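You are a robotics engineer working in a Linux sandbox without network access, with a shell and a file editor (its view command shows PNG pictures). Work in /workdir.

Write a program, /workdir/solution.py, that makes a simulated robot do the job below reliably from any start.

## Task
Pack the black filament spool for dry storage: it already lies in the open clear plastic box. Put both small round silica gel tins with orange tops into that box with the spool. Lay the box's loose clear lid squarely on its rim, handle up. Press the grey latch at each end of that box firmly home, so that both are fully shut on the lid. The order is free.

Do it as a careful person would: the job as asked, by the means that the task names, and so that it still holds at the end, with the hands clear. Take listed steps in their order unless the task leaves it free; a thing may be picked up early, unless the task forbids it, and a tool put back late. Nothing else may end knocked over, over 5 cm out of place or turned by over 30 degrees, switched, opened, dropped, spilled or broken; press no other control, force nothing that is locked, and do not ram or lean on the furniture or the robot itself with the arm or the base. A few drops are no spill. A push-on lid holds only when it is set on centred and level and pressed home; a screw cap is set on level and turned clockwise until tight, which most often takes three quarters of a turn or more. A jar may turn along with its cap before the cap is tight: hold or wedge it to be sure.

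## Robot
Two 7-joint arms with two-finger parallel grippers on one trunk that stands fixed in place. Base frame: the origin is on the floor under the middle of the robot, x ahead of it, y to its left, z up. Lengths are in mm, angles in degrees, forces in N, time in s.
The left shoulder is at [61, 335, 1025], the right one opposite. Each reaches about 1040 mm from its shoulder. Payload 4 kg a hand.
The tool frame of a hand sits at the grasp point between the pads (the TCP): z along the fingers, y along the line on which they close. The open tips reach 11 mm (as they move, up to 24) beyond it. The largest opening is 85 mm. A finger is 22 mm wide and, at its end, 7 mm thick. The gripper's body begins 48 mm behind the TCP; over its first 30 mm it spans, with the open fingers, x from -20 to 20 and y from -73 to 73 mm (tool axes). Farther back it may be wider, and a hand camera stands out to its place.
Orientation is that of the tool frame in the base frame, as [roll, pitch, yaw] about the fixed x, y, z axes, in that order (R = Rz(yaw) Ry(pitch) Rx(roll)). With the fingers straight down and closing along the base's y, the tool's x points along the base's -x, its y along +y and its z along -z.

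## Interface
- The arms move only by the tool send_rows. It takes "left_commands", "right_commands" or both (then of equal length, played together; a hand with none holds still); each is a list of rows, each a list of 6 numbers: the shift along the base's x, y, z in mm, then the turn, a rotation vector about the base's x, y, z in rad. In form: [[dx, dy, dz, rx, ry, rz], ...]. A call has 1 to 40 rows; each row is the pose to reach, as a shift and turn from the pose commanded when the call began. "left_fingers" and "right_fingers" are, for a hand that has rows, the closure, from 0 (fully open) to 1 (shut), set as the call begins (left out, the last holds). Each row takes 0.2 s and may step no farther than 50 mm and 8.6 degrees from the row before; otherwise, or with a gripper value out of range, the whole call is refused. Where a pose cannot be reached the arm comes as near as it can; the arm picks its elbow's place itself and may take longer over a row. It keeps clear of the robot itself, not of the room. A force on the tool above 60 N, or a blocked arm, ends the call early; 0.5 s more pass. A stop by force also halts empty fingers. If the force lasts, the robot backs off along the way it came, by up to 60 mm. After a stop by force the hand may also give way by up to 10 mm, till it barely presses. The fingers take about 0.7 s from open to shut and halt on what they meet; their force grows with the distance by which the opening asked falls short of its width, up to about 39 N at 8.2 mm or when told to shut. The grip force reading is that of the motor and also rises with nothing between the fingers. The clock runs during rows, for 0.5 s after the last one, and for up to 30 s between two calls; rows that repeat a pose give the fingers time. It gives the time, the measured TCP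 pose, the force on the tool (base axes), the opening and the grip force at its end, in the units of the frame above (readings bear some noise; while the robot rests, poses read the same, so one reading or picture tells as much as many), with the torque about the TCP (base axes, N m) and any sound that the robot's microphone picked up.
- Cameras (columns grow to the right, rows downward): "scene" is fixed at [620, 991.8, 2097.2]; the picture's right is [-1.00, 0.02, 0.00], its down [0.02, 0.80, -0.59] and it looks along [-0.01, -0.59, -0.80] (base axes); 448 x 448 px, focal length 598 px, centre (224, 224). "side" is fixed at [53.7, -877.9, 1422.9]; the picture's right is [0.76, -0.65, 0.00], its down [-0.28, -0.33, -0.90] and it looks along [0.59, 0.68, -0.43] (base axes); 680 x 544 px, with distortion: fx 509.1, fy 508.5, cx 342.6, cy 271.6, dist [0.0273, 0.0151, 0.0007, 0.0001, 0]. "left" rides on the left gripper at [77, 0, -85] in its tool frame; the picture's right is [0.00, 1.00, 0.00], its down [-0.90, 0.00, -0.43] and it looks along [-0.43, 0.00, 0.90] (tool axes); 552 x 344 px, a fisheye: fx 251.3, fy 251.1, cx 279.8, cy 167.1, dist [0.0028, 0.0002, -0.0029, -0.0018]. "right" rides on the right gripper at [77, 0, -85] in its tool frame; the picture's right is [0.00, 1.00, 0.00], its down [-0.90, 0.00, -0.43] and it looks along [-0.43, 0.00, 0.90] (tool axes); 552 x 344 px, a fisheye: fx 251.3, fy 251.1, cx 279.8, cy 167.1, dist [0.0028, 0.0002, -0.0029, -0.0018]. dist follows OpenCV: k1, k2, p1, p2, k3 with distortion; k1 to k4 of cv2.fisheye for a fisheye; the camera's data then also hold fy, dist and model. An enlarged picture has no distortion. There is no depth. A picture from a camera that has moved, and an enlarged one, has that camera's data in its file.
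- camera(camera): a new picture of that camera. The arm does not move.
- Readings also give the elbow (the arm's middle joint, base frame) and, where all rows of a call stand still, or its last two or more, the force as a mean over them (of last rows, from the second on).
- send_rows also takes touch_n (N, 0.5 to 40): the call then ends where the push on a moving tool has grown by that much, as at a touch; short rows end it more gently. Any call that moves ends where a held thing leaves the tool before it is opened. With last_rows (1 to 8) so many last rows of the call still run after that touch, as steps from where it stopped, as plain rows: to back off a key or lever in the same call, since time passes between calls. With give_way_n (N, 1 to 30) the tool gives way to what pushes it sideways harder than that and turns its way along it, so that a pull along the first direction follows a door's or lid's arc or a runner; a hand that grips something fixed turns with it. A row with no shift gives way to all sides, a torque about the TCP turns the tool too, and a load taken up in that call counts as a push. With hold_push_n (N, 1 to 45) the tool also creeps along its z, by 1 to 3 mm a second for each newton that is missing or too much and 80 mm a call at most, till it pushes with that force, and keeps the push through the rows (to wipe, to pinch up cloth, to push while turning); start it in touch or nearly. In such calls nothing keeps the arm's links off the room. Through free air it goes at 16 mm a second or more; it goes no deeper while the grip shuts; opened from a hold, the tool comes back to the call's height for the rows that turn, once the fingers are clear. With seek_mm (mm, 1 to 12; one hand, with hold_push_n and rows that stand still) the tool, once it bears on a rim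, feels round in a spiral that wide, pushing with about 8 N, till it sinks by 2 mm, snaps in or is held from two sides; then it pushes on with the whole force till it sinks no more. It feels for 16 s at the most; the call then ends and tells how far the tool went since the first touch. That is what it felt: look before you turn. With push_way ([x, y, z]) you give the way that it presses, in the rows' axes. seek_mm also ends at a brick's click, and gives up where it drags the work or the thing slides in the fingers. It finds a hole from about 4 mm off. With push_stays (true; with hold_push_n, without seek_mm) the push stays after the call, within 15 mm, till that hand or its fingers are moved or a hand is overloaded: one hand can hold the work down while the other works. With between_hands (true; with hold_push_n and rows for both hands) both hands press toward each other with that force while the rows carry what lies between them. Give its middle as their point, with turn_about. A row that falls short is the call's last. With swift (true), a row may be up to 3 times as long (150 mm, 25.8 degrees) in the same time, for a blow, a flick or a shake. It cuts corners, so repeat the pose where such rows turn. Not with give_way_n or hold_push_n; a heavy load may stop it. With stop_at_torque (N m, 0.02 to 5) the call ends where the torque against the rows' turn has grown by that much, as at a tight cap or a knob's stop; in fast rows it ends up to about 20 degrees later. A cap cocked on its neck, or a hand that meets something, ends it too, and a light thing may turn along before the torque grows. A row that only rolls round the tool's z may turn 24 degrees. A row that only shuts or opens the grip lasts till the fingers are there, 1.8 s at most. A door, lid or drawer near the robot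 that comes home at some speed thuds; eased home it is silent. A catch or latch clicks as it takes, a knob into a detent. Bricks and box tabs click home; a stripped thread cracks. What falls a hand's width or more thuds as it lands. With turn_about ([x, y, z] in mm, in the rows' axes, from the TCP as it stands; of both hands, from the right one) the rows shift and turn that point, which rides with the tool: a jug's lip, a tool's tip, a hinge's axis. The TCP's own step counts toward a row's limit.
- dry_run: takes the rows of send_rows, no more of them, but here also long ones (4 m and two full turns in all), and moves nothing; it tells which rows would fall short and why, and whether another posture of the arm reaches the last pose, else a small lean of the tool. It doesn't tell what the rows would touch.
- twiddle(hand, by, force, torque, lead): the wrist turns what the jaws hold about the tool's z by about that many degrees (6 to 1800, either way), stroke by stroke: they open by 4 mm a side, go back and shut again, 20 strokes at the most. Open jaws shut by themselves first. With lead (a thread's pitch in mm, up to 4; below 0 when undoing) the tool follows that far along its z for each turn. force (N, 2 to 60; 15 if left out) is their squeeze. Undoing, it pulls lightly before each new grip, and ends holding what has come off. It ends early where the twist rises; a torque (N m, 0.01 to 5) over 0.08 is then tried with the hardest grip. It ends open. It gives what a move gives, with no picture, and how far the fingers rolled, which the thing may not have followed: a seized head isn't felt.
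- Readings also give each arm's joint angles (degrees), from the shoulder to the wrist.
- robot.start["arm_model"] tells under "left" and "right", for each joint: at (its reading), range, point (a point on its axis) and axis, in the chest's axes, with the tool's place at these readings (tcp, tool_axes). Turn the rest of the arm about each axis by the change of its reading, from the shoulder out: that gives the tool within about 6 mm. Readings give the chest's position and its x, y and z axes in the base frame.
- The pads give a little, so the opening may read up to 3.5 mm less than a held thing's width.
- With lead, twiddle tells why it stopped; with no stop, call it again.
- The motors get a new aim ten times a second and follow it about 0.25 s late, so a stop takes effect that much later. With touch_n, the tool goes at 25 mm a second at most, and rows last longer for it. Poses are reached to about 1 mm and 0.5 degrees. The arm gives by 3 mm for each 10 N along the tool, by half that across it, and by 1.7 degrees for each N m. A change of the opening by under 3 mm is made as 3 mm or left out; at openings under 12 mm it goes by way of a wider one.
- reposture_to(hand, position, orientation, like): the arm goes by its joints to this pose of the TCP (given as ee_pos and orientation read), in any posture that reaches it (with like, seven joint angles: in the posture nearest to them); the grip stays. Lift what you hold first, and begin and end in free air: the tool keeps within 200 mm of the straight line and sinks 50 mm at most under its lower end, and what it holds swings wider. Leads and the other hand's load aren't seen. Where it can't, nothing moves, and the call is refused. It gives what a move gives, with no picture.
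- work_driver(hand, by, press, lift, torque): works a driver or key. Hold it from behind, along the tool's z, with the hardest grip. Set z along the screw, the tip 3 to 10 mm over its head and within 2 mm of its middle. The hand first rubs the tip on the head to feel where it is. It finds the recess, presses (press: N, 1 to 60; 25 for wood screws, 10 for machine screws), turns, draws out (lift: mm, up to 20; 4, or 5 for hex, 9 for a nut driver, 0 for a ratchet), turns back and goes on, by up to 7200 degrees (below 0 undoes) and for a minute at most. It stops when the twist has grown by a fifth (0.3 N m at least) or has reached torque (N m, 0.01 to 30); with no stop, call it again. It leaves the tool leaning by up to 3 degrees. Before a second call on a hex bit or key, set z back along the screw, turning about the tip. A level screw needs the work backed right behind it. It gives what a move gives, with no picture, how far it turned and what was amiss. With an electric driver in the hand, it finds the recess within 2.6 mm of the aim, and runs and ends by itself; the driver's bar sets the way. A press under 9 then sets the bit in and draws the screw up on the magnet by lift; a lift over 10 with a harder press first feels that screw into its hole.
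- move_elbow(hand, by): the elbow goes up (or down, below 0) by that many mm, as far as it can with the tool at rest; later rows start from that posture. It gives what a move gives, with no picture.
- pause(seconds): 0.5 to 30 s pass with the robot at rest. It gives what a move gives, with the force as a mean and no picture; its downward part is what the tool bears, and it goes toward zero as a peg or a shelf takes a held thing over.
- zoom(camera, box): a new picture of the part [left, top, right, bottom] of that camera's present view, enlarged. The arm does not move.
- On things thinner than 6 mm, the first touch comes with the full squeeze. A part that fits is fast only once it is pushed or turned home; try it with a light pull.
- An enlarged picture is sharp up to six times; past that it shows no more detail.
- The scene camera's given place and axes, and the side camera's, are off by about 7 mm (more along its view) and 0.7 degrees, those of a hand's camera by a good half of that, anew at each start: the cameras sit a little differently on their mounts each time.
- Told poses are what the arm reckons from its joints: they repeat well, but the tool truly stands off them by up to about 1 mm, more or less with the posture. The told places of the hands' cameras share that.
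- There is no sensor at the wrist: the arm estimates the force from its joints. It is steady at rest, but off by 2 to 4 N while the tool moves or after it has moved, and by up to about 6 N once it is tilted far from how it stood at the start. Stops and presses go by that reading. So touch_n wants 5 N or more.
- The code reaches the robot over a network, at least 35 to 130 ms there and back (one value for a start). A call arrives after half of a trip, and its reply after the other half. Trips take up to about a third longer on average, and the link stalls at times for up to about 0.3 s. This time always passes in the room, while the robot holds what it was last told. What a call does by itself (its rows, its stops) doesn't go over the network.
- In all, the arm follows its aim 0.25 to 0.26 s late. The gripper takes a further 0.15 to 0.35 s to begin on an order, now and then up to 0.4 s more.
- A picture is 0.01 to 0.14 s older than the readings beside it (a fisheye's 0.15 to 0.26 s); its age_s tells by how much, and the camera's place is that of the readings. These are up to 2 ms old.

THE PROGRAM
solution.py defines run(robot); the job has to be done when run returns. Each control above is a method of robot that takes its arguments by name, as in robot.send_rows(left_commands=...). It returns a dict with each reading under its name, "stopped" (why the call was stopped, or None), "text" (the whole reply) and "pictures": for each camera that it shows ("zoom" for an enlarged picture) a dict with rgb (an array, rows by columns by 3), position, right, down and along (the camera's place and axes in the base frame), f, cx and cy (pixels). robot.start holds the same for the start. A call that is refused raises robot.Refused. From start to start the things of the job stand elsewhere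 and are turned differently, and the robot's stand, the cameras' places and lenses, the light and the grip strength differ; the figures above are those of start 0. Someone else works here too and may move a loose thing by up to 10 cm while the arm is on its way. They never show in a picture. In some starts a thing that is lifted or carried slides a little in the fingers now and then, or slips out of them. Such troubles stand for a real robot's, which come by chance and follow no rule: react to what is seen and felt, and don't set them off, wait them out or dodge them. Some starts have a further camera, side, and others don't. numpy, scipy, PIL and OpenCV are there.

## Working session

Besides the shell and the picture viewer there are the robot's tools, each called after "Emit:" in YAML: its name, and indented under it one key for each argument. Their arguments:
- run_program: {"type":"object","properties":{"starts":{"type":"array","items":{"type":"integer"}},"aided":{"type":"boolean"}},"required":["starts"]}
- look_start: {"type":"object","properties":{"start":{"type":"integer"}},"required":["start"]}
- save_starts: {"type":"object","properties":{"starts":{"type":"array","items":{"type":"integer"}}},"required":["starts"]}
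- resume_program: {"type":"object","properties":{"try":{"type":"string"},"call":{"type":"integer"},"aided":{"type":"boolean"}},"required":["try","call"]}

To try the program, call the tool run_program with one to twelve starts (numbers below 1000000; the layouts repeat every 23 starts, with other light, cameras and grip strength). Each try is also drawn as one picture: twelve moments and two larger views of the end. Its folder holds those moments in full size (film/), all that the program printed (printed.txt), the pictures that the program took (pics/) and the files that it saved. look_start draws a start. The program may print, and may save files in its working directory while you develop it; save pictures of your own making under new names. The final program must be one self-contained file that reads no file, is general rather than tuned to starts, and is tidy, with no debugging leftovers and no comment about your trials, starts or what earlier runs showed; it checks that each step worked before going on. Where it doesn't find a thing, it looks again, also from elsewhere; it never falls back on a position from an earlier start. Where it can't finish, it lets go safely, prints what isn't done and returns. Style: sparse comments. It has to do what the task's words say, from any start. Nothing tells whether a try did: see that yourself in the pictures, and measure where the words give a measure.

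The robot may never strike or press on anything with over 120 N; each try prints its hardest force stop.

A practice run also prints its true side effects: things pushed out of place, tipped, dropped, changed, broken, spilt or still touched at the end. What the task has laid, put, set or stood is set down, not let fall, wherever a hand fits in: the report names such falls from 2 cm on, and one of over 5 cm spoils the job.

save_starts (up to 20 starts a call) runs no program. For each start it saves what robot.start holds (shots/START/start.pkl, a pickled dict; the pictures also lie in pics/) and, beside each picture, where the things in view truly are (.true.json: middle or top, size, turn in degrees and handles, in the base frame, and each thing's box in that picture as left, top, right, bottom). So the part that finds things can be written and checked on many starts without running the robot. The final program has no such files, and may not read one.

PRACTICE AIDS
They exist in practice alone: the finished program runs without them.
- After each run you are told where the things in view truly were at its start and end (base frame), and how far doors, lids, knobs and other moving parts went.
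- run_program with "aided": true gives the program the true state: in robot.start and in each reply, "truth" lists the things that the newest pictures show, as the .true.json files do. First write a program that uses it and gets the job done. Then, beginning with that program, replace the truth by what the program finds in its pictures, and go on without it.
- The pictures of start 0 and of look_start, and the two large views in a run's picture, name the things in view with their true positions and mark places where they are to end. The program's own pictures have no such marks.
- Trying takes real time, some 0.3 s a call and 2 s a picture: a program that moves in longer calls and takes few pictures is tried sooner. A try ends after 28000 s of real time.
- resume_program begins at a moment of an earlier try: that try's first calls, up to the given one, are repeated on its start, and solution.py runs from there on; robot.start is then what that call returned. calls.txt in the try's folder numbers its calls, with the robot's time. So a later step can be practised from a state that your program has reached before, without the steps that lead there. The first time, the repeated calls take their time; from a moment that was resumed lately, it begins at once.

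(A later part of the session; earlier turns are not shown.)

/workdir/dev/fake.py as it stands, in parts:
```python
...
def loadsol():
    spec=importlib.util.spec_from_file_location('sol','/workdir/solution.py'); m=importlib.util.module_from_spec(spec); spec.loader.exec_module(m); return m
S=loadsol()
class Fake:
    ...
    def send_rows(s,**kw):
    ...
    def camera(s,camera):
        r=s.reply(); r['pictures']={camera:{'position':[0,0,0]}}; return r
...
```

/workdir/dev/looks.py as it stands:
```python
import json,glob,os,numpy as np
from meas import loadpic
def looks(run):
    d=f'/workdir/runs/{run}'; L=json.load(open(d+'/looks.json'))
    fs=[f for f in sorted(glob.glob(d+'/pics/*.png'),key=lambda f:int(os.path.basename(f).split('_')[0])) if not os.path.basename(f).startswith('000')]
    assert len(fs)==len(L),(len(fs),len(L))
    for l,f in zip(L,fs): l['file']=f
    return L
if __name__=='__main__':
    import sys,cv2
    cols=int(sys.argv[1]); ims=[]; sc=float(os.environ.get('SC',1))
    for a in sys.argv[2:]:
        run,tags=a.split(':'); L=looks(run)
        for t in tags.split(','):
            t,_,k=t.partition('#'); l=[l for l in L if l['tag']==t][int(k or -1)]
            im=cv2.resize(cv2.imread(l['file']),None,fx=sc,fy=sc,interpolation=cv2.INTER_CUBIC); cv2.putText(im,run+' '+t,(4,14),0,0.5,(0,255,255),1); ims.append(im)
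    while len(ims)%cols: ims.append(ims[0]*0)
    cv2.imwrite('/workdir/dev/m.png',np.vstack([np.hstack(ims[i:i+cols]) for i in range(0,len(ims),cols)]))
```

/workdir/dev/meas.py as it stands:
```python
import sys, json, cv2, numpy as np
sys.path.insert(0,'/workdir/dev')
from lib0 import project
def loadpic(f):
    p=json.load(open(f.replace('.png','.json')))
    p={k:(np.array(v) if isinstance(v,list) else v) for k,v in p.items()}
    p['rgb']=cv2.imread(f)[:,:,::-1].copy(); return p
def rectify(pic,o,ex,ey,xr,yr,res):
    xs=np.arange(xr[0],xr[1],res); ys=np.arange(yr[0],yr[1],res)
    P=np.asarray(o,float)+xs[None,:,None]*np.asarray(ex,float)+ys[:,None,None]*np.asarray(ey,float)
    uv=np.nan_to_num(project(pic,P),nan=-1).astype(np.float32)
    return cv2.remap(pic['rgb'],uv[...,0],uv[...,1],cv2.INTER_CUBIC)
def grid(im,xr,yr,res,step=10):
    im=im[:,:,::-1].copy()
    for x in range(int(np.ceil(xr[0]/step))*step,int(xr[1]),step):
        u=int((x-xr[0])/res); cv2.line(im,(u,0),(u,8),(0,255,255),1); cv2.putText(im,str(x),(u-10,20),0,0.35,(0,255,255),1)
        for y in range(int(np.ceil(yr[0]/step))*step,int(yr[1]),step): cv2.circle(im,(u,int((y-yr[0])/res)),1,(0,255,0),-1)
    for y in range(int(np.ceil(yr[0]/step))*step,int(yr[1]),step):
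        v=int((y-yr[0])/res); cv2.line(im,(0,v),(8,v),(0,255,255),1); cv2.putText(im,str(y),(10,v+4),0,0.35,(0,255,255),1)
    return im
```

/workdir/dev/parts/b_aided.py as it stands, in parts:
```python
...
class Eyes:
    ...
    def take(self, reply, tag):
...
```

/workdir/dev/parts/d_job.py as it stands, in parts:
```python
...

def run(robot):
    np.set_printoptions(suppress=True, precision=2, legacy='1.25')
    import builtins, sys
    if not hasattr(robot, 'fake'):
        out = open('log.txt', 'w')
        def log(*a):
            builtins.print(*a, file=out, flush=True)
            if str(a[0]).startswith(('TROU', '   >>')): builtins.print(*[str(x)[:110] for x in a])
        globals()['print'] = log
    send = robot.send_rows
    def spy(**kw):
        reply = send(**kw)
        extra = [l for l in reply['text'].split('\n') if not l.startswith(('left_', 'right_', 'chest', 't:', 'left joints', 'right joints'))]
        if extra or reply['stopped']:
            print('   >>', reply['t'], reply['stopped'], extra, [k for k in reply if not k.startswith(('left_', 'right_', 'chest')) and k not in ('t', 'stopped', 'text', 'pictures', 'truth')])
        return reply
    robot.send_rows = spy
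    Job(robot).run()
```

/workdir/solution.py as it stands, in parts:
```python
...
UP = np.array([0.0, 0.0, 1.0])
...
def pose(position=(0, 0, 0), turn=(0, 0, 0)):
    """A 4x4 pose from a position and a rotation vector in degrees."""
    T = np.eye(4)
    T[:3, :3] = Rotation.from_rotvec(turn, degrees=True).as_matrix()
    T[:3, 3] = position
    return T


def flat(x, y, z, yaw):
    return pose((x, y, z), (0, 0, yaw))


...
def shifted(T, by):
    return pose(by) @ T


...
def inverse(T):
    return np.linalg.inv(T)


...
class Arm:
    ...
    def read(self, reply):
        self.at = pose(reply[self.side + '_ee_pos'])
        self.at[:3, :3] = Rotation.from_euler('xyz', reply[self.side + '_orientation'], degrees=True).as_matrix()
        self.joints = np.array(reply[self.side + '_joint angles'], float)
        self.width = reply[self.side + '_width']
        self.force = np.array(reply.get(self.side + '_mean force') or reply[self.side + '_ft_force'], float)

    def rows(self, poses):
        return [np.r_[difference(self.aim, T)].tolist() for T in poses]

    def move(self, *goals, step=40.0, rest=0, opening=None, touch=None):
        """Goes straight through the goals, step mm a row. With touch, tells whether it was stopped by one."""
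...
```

View /workdir/dev/m.png

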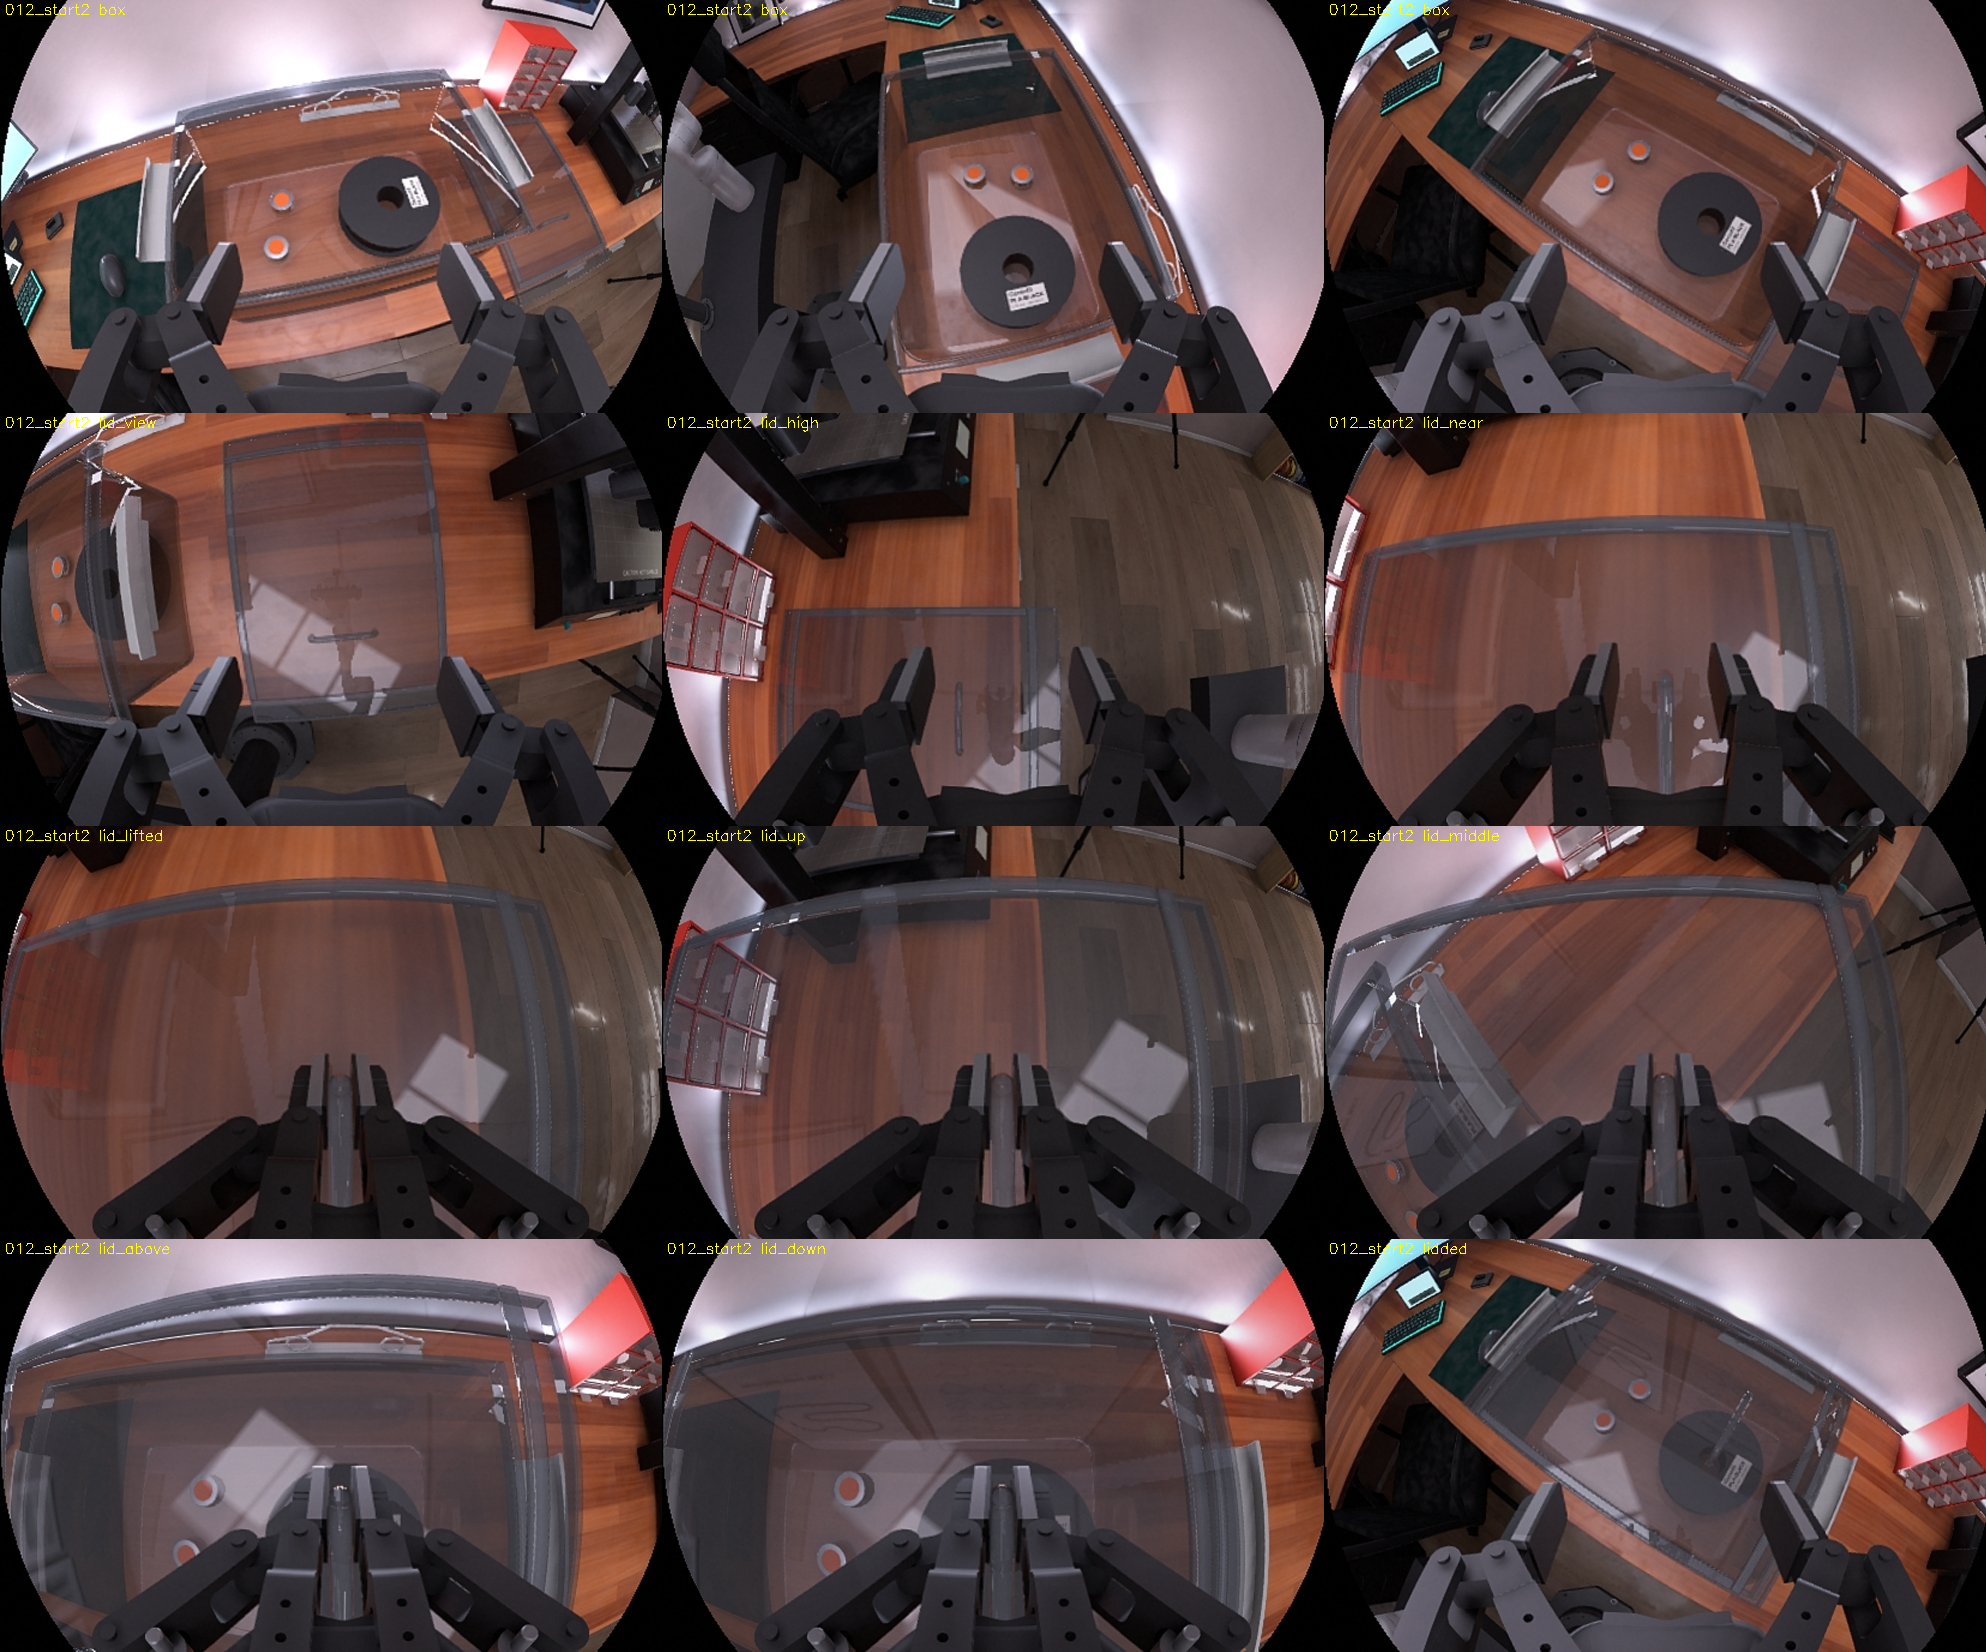

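```bash
cd /workdir/dev; python3 - <<'E'
p='parts/d_job.py'; s=open(p).read()
a=s.index("    import builtins, sys"); b=s.index("    send = robot.send_rows")
s=s[:a]+s[b:]
s=s.replace("print('   >>', reply['t'], reply['stopped'], extra, [k for k in reply if not k.startswith(('left_', 'right_', 'chest')) and k not in ('t', 'stopped', 'text', 'pictures', 'truth')])","print('   >>', reply['t'], str(extra)[:90])")
open(p,'w').write(s)
p='parts/b_aided.py'; s=open(p).read()
s=s.replace("import json\n","""import json, builtins
LOG = open('log.txt', 'w')
def print(*a):
    builtins.print(*a, file=LOG, flush=True)
    if __name__ == 'sol' or str(a[0]).startswith(('TROU', '   >>', '#')) and 'click' not in str(a): builtins.print(*a)
""")
open(p,'w').write(s)
E
cat > callof.py <<'E'
import sys
from looks import looks
run,tag=sys.argv[1:3]; L=looks(run); calls=[l.split() for l in open(f'/workdir/runs/{run}/calls.txt') if l.split()[-1] in('camera','zoom')]
print([calls[i][0] for i,l in enumerate(L) if l['tag']==tag])
E
python3 callof.py 012_start1 lid_above; python3 callof.py 012_start1 lid_hover; grep 'lid route\|lid_hover\|  tool' ../runs/012_start1/printed.txt | cut -c1-330
cat > exp.sh <<'E'
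#!/bin/bash
# usage: exp.sh file  -> solution.py = library + experiment
cd /workdir; python3 - "$1" <<'P'
import sys,glob
s=''.join(open(f'/workdir/dev/parts/{n}.py').read() for n in ('a_geom','b_aided','c_motion','d_job'))
open('/workdir/solution.py','w').write(s[:s.index('def run(robot):')]+open(sys.argv[1]).read())
P
E
chmod +x exp.sh; cat > e_seat.py <<'E'
def run(robot):
    np.set_printoptions(suppress=True, precision=1, legacy='1.25')
    R = Arm(robot, 'right'); E = Eyes(robot)
    def st(tag):
        E.take(robot.camera(camera='scene'), '')
        print('#', tag, 'lid', (np.array(E.lid_raw['centre']) - E.box[:3, 3] - (0, 0, 253)), E.lid_raw['tilt'], 'box', E.box[:2, 3], 'tcp', R.at[:3, 3] - seat[:3, 3], 'F', R.force - f0)
    hover = R.at.copy(); seat = shifted(hover, -22 * UP); f0 = R.force
    centre = pose((750, 100, 980))
    for dx, dy, da in ((4, 0, 0), (4, -4, 0), (-5, 5, 0.0), (0, 0, 1.2), (-4, -4, -1.0), (7, 7, 1.0)):
        err = centre @ flat(dx, dy, 0, da) @ inverse(centre)
        R.move(err @ hover, rest=2)
        R.move(err @ shifted(seat, -3 * UP), step=4, touch=7, rest=2)
        st(f'down {dx} {dy} {da}')
        base = R.aim
        chain = []
        for k in range(40):
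            r = 8 * min(1, (k + 1) / 10, (39 - k) / 6); a = k * 2 * np.pi / 13
            chain.append(centre @ flat(r * np.cos(a), r * np.sin(a), 0, r / 8 * np.sin(k * 2 * np.pi / 8)) @ inverse(centre) @ base)
        reply = robot.send_rows(right_commands=R.rows(chain), hold_push_n=6, push_way=[0, 0, -1])
        R.read(reply); R.aim = R.at
        print('#', [l for l in reply['text'].split('\n') if not l.startswith(('left', 'right', 'chest', 't:'))])
        st('   wiggled')
        R.move(shifted(R.at, 25 * UP), step=8)
E
./exp.sh dev/e_seat.py
```

```text
['72']
['77']
lid route right 11.706966996979459 None 40 0 [[558.0, -443.0, 1090.0], [617.0, -443.0, 838.0], [617.0, -443.0, 783.0], [617.0, -443.0, 805.0], [597.0, -463.0, 805.0], [597.0, -463.0, 1063.0], [596.0, -282.0, 1063.0], [791.0, 0.0, 1063.0], [791.0, 0.0, 1011.0]]
  tool [ 616.5 -442.3  805. ] 10.1
  tool [ 790.3    0.6 1063.1] 10.1
look lid_hover right box [750. 100.] 0.0 lid [750.0, 100.0, 1012.0] 1.0 2 tins [[724.0, 225.0, 755.0], [825.0, 201.0, 755.0]] {-1: 70.0, 1: 70.0}
```

```bash
cd /workdir; ls; ls dev dev/parts; wc -l dev/parts/*.py; cat dev/e_seat.py; cat dev/exp.sh
```

```text
dev
pics
runs
shots
solution.py
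start0
dev:
callof.py
common.py
e_seat.py
exp.sh
fake.py
full.py
kin.py
lib0.py
looks.json
looks.py
m.png
m_left_0.png
m_left_1.png
m_right_0.png
m_right_1.png
m_scene_0.png
m_scene_1.png
m_side_0.png
m_side_1.png
meas.py
mont.py
parts
t_ik.py
t_ik2.py
t_tin.py
t_tin2.py
t_tin3.py
tri.py

dev/parts:
a_geom.py
b_aided.py
c_motion.py
d_job.py
  114 dev/parts/a_geom.py
   44 dev/parts/b_aided.py
  256 dev/parts/c_motion.py
  440 dev/parts/d_job.py
  854 total
def run(robot):
    np.set_printoptions(suppress=True, precision=1, legacy='1.25')
    R = Arm(robot, 'right'); E = Eyes(robot)
    def st(tag):
        E.take(robot.camera(camera='scene'), '')
        print('#', tag, 'lid', (np.array(E.lid_raw['centre']) - E.box[:3, 3] - (0, 0, 253)), E.lid_raw['tilt'], 'box', E.box[:2, 3], 'tcp', R.at[:3, 3] - seat[:3, 3], 'F', R.force - f0)
    hover = R.at.copy(); seat = shifted(hover, -22 * UP); f0 = R.force
    centre = pose((750, 100, 980))
    for dx, dy, da in ((4, 0, 0), (4, -4, 0), (-5, 5, 0.0), (0, 0, 1.2), (-4, -4, -1.0), (7, 7, 1.0)):
        err = centre @ flat(dx, dy, 0, da) @ inverse(centre)
        R.move(err @ hover, rest=2)
        R.move(err @ shifted(seat, -3 * UP), step=4, touch=7, rest=2)
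        st(f'down {dx} {dy} {da}')
        base = R.aim
        chain = []
        for k in range(40):
            r = 8 * min(1, (k + 1) / 10, (39 - k) / 6); a = k * 2 * np.pi / 13
            chain.append(centre @ flat(r * np.cos(a), r * np.sin(a), 0, r / 8 * np.sin(k * 2 * np.pi / 8)) @ inverse(centre) @ base)
        reply = robot.send_rows(right_commands=R.rows(chain), hold_push_n=6, push_way=[0, 0, -1])
        R.read(reply); R.aim = R.at
        print('#', [l for l in reply['text'].split('\n') if not l.startswith(('left', 'right', 'chest', 't:'))])
        st('   wiggled')
        R.move(shifted(R.at, 25 * UP), step=8)
#!/bin/bash
# usage: exp.sh file  -> solution.py = library + experiment
cd /workdir; python3 - "$1" <<'P'
import sys,glob
s=''.join(open(f'/workdir/dev/parts/{n}.py').read() for n in ('a_geom','b_aided','c_motion','d_job'))
open('/workdir/solution.py','w').write(s[:s.index('def run(robot):')]+open(sys.argv[1]).read())
P
```

```bash
cd /workdir; cat dev/parts/a_geom.py dev/parts/b_aided.py dev/parts/c_motion.py
```

```text
"""Puts both silica gel tins into the storage box, lays the lid on and presses both latches home."""
import itertools

import cv2
import numpy as np
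from scipy.spatial.transform import Rotation

# Box frame: origin under its middle, x across, y along. Lid frame: likewise, with the handle at -y.
DESK = 740.0
BOX_HALF = np.array([166.5, 244.0])
FLOOR_HALF = np.array([142.5, 215.0])
RIM, FLOOR = 240.0, 4.0
PIVOT_Y, PIVOT_Z, LATCH_HALF, LATCH_OPEN = 252.0, 200.0, 90.0, 70.0
LID_HALF = np.array([171.5, 249.0])
SKIRT, LID_TOP = 12.0, 15.0
HANDLE_Y, HANDLE_Z, POST = -100.0, 43.0, 50.0
TIN_RADIUS, TIN_HEIGHT = 24.0, 22.0
SPOOL_RADIUS, SPOOL_TOP = 100.0, 66.0
TRAVEL = DESK + RIM + 130
UP = np.array([0.0, 0.0, 1.0])


class Trouble(Exception):
    """A step did not work out."""


def pose(position=(0, 0, 0), turn=(0, 0, 0)):
    """A 4x4 pose from a position and a rotation vector in degrees."""
    T = np.eye(4)
    T[:3, :3] = Rotation.from_rotvec(turn, degrees=True).as_matrix()
    T[:3, 3] = position
    return T


def flat(x, y, z, yaw):
    return pose((x, y, z), (0, 0, yaw))


def tool(position, heading, lean, roll=0.0):
    """Fingers down, camera towards the heading, then the tips leant that way and rolled to its left."""
    return (flat(*position, heading) @ pose(turn=(roll, 0, 0)) @ pose(turn=(0, -lean, 0))
            @ np.diag([1.0, -1.0, -1.0, 1.0]))


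def shifted(T, by):
    return pose(by) @ T


def raised(T, z):
    return shifted(T, (z - T[2, 3]) * UP)


def drawn_back(T, z):
    """The tool pose drawn back along its fingers to that height."""
    return shifted(T, T[:3, 2] * (z - T[2, 3]) / T[2, 2])


def apply(T, points):
    return np.asarray(points, float) @ T[:3, :3].T + T[:3, 3]


def inverse(T):
    return np.linalg.inv(T)


def yaw_of(T):
    return np.degrees(np.arctan2(T[1, 0], T[0, 0]))


def tilt_of(T):
    return np.degrees(np.arccos(np.clip(T[2, 2], -1, 1)))


def bearing(v):
    return np.degrees(np.arctan2(v[1], v[0]))


def towards(heading):
    return np.array([np.cos(np.radians(heading)), np.sin(np.radians(heading)), 0.0])


def wrap(angle):
    return (angle + 180.0) % 360.0 - 180.0


def difference(A, B):
    """Shift and rotation vector (rad) from A to B; either may be a stack of poses."""
    turn = B[..., :3, :3] @ np.swapaxes(A[..., :3, :3], -1, -2)
    return B[..., :3, 3] - A[..., :3, 3], Rotation.from_matrix(turn).as_rotvec()


def apart(A, B):
    shift, turn = difference(A, B)
    return np.linalg.norm(shift, axis=-1), np.degrees(np.linalg.norm(turn, axis=-1))


def between(A, B, share):
    shift, turn = difference(A, B)
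    T = np.array(A)
    T[..., :3, 3] += share * shift
    T[..., :3, :3] = Rotation.from_rotvec(share * turn).as_matrix() @ A[..., :3, :3]
    return T


def outline(half, z=0.0, count=9):
    along = np.linspace(-1, 1, count)
    unit = [(a, s) for s in (-1, 1) for a in along] + [(s, a) for s in (-1, 1) for a in along]
    return np.c_[np.array(unit) * half, np.full(len(unit), z)]


def latch_frame(end, angle):
    """In the box frame: origin on the hinge, y inward and z up the plate of the latch at that end."""
    return flat(0, end * PIVOT_Y, PIVOT_Z, 90 * (end + 1)) @ pose(turn=(angle, 0, 0))


import json, builtins
LOG = open('log.txt', 'w')
def print(*a):
    builtins.print(*a, file=LOG, flush=True)
    if __name__ == 'sol' or str(a[0]).startswith(('TROU', '   >>', '#')) and 'click' not in str(a): builtins.print(*a)
class Eyes:
    def __init__(self, robot):
        self.robot = robot; self.box = self.lid = self.spool = None; self.tins = []; self.angles = {-1: 70, 1: 70}
        self.log = []
        self.take(robot.start, 'start')

    def take(self, reply, tag):
        tins = []
        for o in reply.get('truth', []):
            n = o['name']
            if n == 'low storage box rim':
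                self.box = flat(o['top'][0], o['top'][1], DESK, o['yaw'])
            elif n == 'low storage box lid':
                self.lid = flat(o['centre'][0], o['centre'][1], o['centre'][2] - 25, o['yaw']); self.lid_tilt = o['tilt']; self.lid_raw = o
            elif n == 'silica gel tin':
                tins.append(np.array(o['centre']))
            elif n == 'filament spool':
                self.spool = np.array(o['centre'])
            elif n.endswith('latch') and n.startswith('low storage'):
                self.angles[-1 if 'front' in n else 1] = o['now']
        self.seen = tins
        if not self.tins:
            self.tins = tins
        elif len(tins) == 2:
            self.tins = min((tins, tins[::-1]), key=lambda o: min(np.linalg.norm(a - b) for a, b in zip(o, self.tins)))
        elif tins:
            k = int(np.argmin([np.linalg.norm(t - tins[0]) for t in self.tins])); self.tins[k] = tins[0]
        if self.spool is None:
            self.spool = apply(self.box, [10, -108, 35])

    def look(self, camera, tag):
        reply = self.robot.camera(camera=camera)
        self.take(reply, tag)
        keep = [o for o in reply['truth'] if o['name'].startswith(('low storage', 'silica', 'filament spool'))]
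        self.log.append(dict(tag=tag, camera=camera, position=list(map(float, reply['pictures'][camera]['position'])), truth=keep))
        json.dump(self.log, open('looks.json', 'w'))
        print('look', tag, camera, 'box', self.box[:2, 3], yaw_of(self.box).round(), 'lid', self.lid_raw['centre'], self.lid_raw['yaw'], self.lid_raw['tilt'], 'tins', [t.tolist() for t in self.seen], self.angles)


def slab_distance(offsets):
    """Signed distance to a block, from a point's offsets beyond each pair of its faces."""
    d = np.stack(offsets, -1)
    return np.linalg.norm(np.maximum(d, 0), axis=-1) + np.minimum(d.max(-1), 0)


class Obstacles:
    """Distances to the box, to its latches and to upright cylinders (x, y, radius, top)."""

    def __init__(self, box, cylinders=(), lidded=False, latches=(-1, 1)):
        self.to_box, self.cylinders, self.lidded, self.latches = inverse(box), cylinders, lidded, latches

    def __call__(self, points):
        x, y, z = np.moveaxis(apply(self.to_box, points), -1, 0)
        height = np.clip(z / RIM, 0, 1)
        wall = np.maximum(abs(x) - FLOOR_HALF[0] - 14 * height, abs(y) - FLOOR_HALF[1] - 19 * height)
        if self.lidded:
            near = [slab_distance([wall - 4, z - RIM]), slab_distance([abs(x) - 55, abs(y) - 105, abs(z - RIM) - 38]),
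                    slab_distance([abs(x) - LID_HALF[0], abs(y) - LID_HALF[1], abs(z - RIM + 5) - 17])]
        else:
            near = [slab_distance([abs(wall) - 4, z - RIM]), slab_distance([abs(wall - 3) - 7, abs(z - RIM + 11) - 11])]
        near += [slab_distance([abs(x) - LATCH_HALF, abs(end * y - PIVOT_Y - 25) - 29, abs(z - PIVOT_Z - 16) - 20])
                 for end in self.latches]
        near += [slab_distance([np.hypot(points[..., 0] - cx, points[..., 1] - cy) - radius, points[..., 2] - top])
                 for cx, cy, radius, top in self.cylinders]
        return np.min(near, axis=0)

    def chair(self, points, shoulder):
        """Distance to the space in front of the desk, beyond the left shoulder, where the chair stands."""
        x, y, z = np.moveaxis(apply(self.to_box, points), -1, 0)
        lane = apply(self.to_box, abs(shoulder))[1] + 95
        return slab_distance([x + 560, lane - y, z - 500])


def hand_balls(opening):
    """Balls (x, y, z, radius) in the tool frame that cover the wrist and the gripper."""
    balls = [(0, 0, z, 41) for z in (-270, -235, -200, -165, -135)]
    balls += [(0, 0, -108, 39), (0, 0, -68, 23), (80, 0, -97, 21), (-42, 0, -96, 19), (-42, 0, -119, 19)]
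    for s in (-1, 1):
        pad = s * (opening / 2 + 4)
        balls += [(56, s * 28, -155, 23), (0, s * 54, -85, 21), (0, s * (opening / 2 + 22), -45, 19),
                  (0, s * 30, -60, 21), (0, s * (opening / 2 + 16), -20, 15)]
        balls += [(x, pad, z, 6) for x in (-6, 6) for z in (-5, 5, 15)]
    return np.array(balls, float)


def hand_clearance(poses, opening, obstacles):
    balls = hand_balls(opening)
    centres = np.einsum('...ij,bj->...bi', poses[..., :3, :3], balls[:, :3]) + poses[..., None, :3, 3]
    return (obstacles(centres) - balls[:, 3]).min(-1)


class Kinematics:
    """One arm's model, evaluated for many postures at once."""

    def __init__(self, start, side):
        model = start['arm_model'][side]
        chest, axes = np.array(start['chest position']), np.array(start['chest axes'])
        self.zero = np.array(model['at'])
        self.low, self.high = np.array(model['range']).T
        self.points = np.array(model['point']) @ axes + chest
        self.axes = np.array(model['axis']) @ axes
        self.axes /= np.linalg.norm(self.axes, axis=1)[:, None]
        self.cross = np.array([np.cross(np.eye(3), a) for a in self.axes])
        self.tcp = np.array(model['tcp']) @ axes + chest
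        self.turn = Rotation.from_matrix((np.array(model['tool_axes']) @ axes).T).as_matrix()
        self.shoulder = self.points[1]
        self.hand_length = np.linalg.norm(self.tcp - self.points[5])
        self.upper, self.lower = np.linalg.norm(np.diff(self.points[[1, 3, 5]], axis=0), axis=1)

    def forward(self, q):
        angles = np.radians(q - self.zero)[..., None, None]
        turns = np.eye(3) + np.sin(angles) * self.cross + (1 - np.cos(angles)) * (self.cross @ self.cross)
        R, t = np.tile(np.eye(3), (len(q), 1, 1)), np.zeros((len(q), 3))
        points, axes = [], []
        for i in range(7):
            points.append(R @ self.points[i] + t)
            axes.append(R @ self.axes[i])
            R = R @ turns[:, i]
            t = points[-1] - R @ self.points[i]
        T = np.tile(np.eye(4), (len(q), 1, 1))
        T[:, :3, :3], T[:, :3, 3] = R @ self.turn, R @ self.tcp + t
        return T, np.stack(points, 1), np.stack(axes, 1)

    def approach(self, q, goals, rounds, elbows=None):
        """Follows the goals with the least joint motion, as the arm does; also gives the error left."""
        for _ in range(rounds):
            T, points, axes = self.forward(q)
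            shift, turn = difference(T, goals)
            error = np.c_[shift, 300 * turn]
            J = np.concatenate([np.cross(axes, T[:, None, :3, 3] - points), 300 * axes], 2)
            if elbows is not None:
                error = np.c_[error, elbows - points[:, 3]]
                J = np.concatenate([J, np.cross(axes, points[:, 3:4] - points) * (np.arange(7) < 3)[:, None]], 2)
            step = np.linalg.solve(J @ np.swapaxes(J, 1, 2) + 100 * np.eye(7), J @ error[..., None])[..., 0]
            step /= np.maximum(1, abs(step).max(1) / 0.35)[:, None]
            q = q + np.degrees(step)
        return q, np.linalg.norm(error, axis=1), points

    def stretch(self, poses):
        """How far the wrist is from the shoulder, as a share of the arm's length."""
        wrist = poses[..., :3, 3] - self.hand_length * poses[..., :3, 2]
        return np.linalg.norm(wrist - self.shoulder, axis=-1) / (self.upper + self.lower)

    def margin(self, q):
        return np.minimum(q - self.low, self.high - q).min(1)

    def postures(self, goals):
        """Several elbow-up postures for each goal: their joint angles and which goal each belongs to."""
        swivels = np.radians(np.arange(-75, 76, 18.75))
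        owner = np.repeat(np.arange(len(goals)), len(swivels))
        swivel = np.tile(swivels, len(goals))[:, None]
        line = goals[owner, :3, 3] - self.hand_length * goals[owner, :3, 2] - self.shoulder
        length = np.linalg.norm(line, axis=1, keepdims=True)
        sideways = np.cross(line, UP)
        sideways /= np.linalg.norm(sideways, axis=1, keepdims=True)
        along = (length ** 2 + self.upper ** 2 - self.lower ** 2) / (2 * length)
        elbows = along * line / length + np.sqrt(np.maximum(self.upper ** 2 - along ** 2, 0)) * (
            np.cos(swivel) * np.cross(sideways, line / length) + np.sin(swivel) * sideways)
        q = np.tile([0.0, 35, 0, 75, 0, 60, 0], (len(owner), 1))
        now = self.forward(q[:1])[1][0, 5] - self.shoulder
        q[:, 0] = wrap(bearing(line.T) - bearing(now)) * np.sign(self.axes[0, 2])
        q = self.approach(q, goals[owner], 22, self.shoulder + elbows)[0]
        flipped = q * (1, 1, 1, 1, 1, -1, 1) + (0, 0, 0, 0, 180, 0, 180)
        owner = np.tile(owner, 2)
        q, error, _ = self.approach(wrap(np.r_[q, flipped]), goals[owner], 5)
        good = (error < 1) & (self.margin(q) > 4)
        return q[good], owner[good]

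    def rate(self, q, paths, obstacles):
        """The cost of following each path from its posture; infinite where that fails or comes too near."""
        margin, room, elbow = np.full((3, len(q)), np.inf)
        ok = np.ones(len(q), bool)
        for k in range(1, paths.shape[1]):
            length, angle = apart(paths[:, k - 1], paths[:, k])
            steps = int(max(length.max() / 35, angle.max() / 7)) + 1
            for i in range(1, steps + 1):
                q, error, points = self.approach(q, between(paths[:, k - 1], paths[:, k], i / steps), 3)
                ok &= error < 3
                margin = np.minimum(margin, self.margin(q))
                links = np.stack([points[:, 3] + s * (points[:, 5] - points[:, 3]) for s in np.linspace(0, 1, 6)], 1)
                room = np.minimum(room, np.minimum(obstacles(links), links[..., 2] - DESK - 100).min(1) - 48)
                upper = np.stack([self.shoulder + s * (points[:, 3] - self.shoulder) for s in np.linspace(0.1, 1, 7)], 1)
                room = np.minimum(room, obstacles.chair(np.concatenate([upper, links], 1), self.shoulder).min(1) - 52)
                twin = np.linalg.norm(links[..., :2] - self.shoulder[:2] * (1, -1), axis=-1).min(1)
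                room = np.minimum(room, twin - 200)
                elbow = np.minimum(elbow, points[:, 3, 2] - self.shoulder[2])
        cost = np.maximum(0, 25 - margin) + 0.8 * np.maximum(0, 38 - room) + 0.1 * np.maximum(0, 200 - elbow)
        return np.where(ok & (margin > 4) & (room > 8), cost, np.inf)


class Route:
    """A chain of tool poses, the first of them in free air, with what its maker wants to keep about it."""

    def __init__(self, poses, cost=0.0, **notes):
        self.poses, self.cost, self.posture, self.arm = np.array(poses), cost, None, None
        self.__dict__.update(notes)


def closure(opening):
    return float(np.clip(1 - opening / 85.0, 0, 1))


class Arm:
    def __init__(self, robot, side):
        self.robot, self.side = robot, side
        self.model = Kinematics(robot.start, side)
        self.read(robot.start)
        self.aim = self.at

    def read(self, reply):
        self.at = pose(reply[self.side + '_ee_pos'])
        self.at[:3, :3] = Rotation.from_euler('xyz', reply[self.side + '_orientation'], degrees=True).as_matrix()
        self.joints = np.array(reply[self.side + '_joint angles'], float)
        self.width = reply[self.side + '_width']
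        self.force = np.array(reply.get(self.side + '_mean force') or reply[self.side + '_ft_force'], float)

    def rows(self, poses):
        return [np.r_[difference(self.aim, T)].tolist() for T in poses]

    def move(self, *goals, step=40.0, rest=0, opening=None, touch=None):
        """Goes straight through the goals, step mm a row. With touch, tells whether it was stopped by one."""
        chain, last = [], self.aim
        for goal in goals:
            length, angle = apart(last, goal)
            count = int(max(length / step, angle / min(7.0, step / 5)) * 1.2) + 1
            shares = np.arange(1, count + 1) / count
            chain += [between(last, goal, s - 0.2 * np.sin(2 * np.pi * s) / (2 * np.pi)) for s in shares]
            last = goal
        chain += [last] * rest
        extras = {} if touch is None else {'touch_n': touch}
        if opening is not None:
            extras[self.side + '_fingers'] = closure(opening)
        for first in range(0, len(chain), 40):
            part = chain[first:first + 40]
            reply = self.robot.send_rows(**{self.side + '_commands': self.rows(part)}, **extras)
            self.read(reply)
            self.aim = part[-1]
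            if reply['stopped'] or apart(self.at, self.aim)[0] > 20:
                self.aim = self.at
                if touch is None or not reply['stopped']:
                    raise Trouble(f"the {self.side} arm stopped short: {reply['stopped'] or 'out of reach'}")
                return True
        return False

    def grip(self, opening):
        self.move(rest=6, opening=opening)

    def rise(self, z=TRAVEL):
        """Goes up to that height, and towards the shoulder as far as the arm's length asks."""
        if self.aim[2, 3] < z - 5:
            goal = raised(self.aim, z)
            back = towards(bearing(self.model.shoulder - goal[:3, 3]))
            goals = [shifted(goal, d * back) for d in range(0, 300, 20)]
            self.move(next((T for T in goals if self.model.stretch(T) < 0.97), goal))

    def best_route(self, routes, obstacles):
        """The cheapest route that the arm can follow, from its present posture or from a new one."""
        routes = sorted((r for r in routes if abs(self.model.stretch(r.poses) - 0.67).max() < 0.318), key=lambda r: r.cost)
        best = Route([], np.inf)
        for first in range(0, min(len(routes), 120), 24):
            batch = routes[first:first + 24]
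            if best.cost < batch[0].cost + 25:
                break
            paths, base = np.array([[self.aim, *r.poses] for r in batch]), np.array([r.cost for r in batch])
            costs = base + self.model.rate(np.tile(self.joints, (len(batch), 1)), paths, obstacles)
            options = [(costs.min(), costs.argmin(), None)]
            q, owner = self.model.postures(paths[:, 1]) if costs.min() > base[0] + 8 else ([], [])
            if len(q):
                paths[:, 0] = paths[:, 1]
                costs = base[owner] + self.model.rate(q, paths[owner], obstacles) + 5 + 0.02 * abs(q - self.joints).max(1)
                options.append((costs.min(), owner[costs.argmin()], q[costs.argmin()]))
            for cost, index, posture in options:
                if cost < best.cost:
                    best = Route(**{**batch[index].__dict__, 'cost': cost, 'posture': posture, 'arm': self})
        return best if np.isfinite(best.cost) else None

    def begin(self, route, opening=None):
        """Goes to the first pose of a route."""
        T = route.poses[0]
        if route.posture is None:
            self.move(T, rest=2, opening=opening)
            return
        try:
            reply = self.robot.reposture_to(
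                hand=self.side, position=T[:3, 3].tolist(), like=route.posture.tolist(),
                orientation=Rotation.from_matrix(T[:3, :3]).as_euler('xyz', degrees=True).tolist())
        except self.robot.Refused as refusal:
            raise Trouble(f'the {self.side} arm could not change its posture: {refusal}')
        self.read(reply)
        self.aim = self.at if reply['stopped'] else T
        if reply['stopped']:
            raise Trouble(f"the {self.side} arm stopped short: {reply['stopped']}")
        self.move(rest=3, opening=opening)
```

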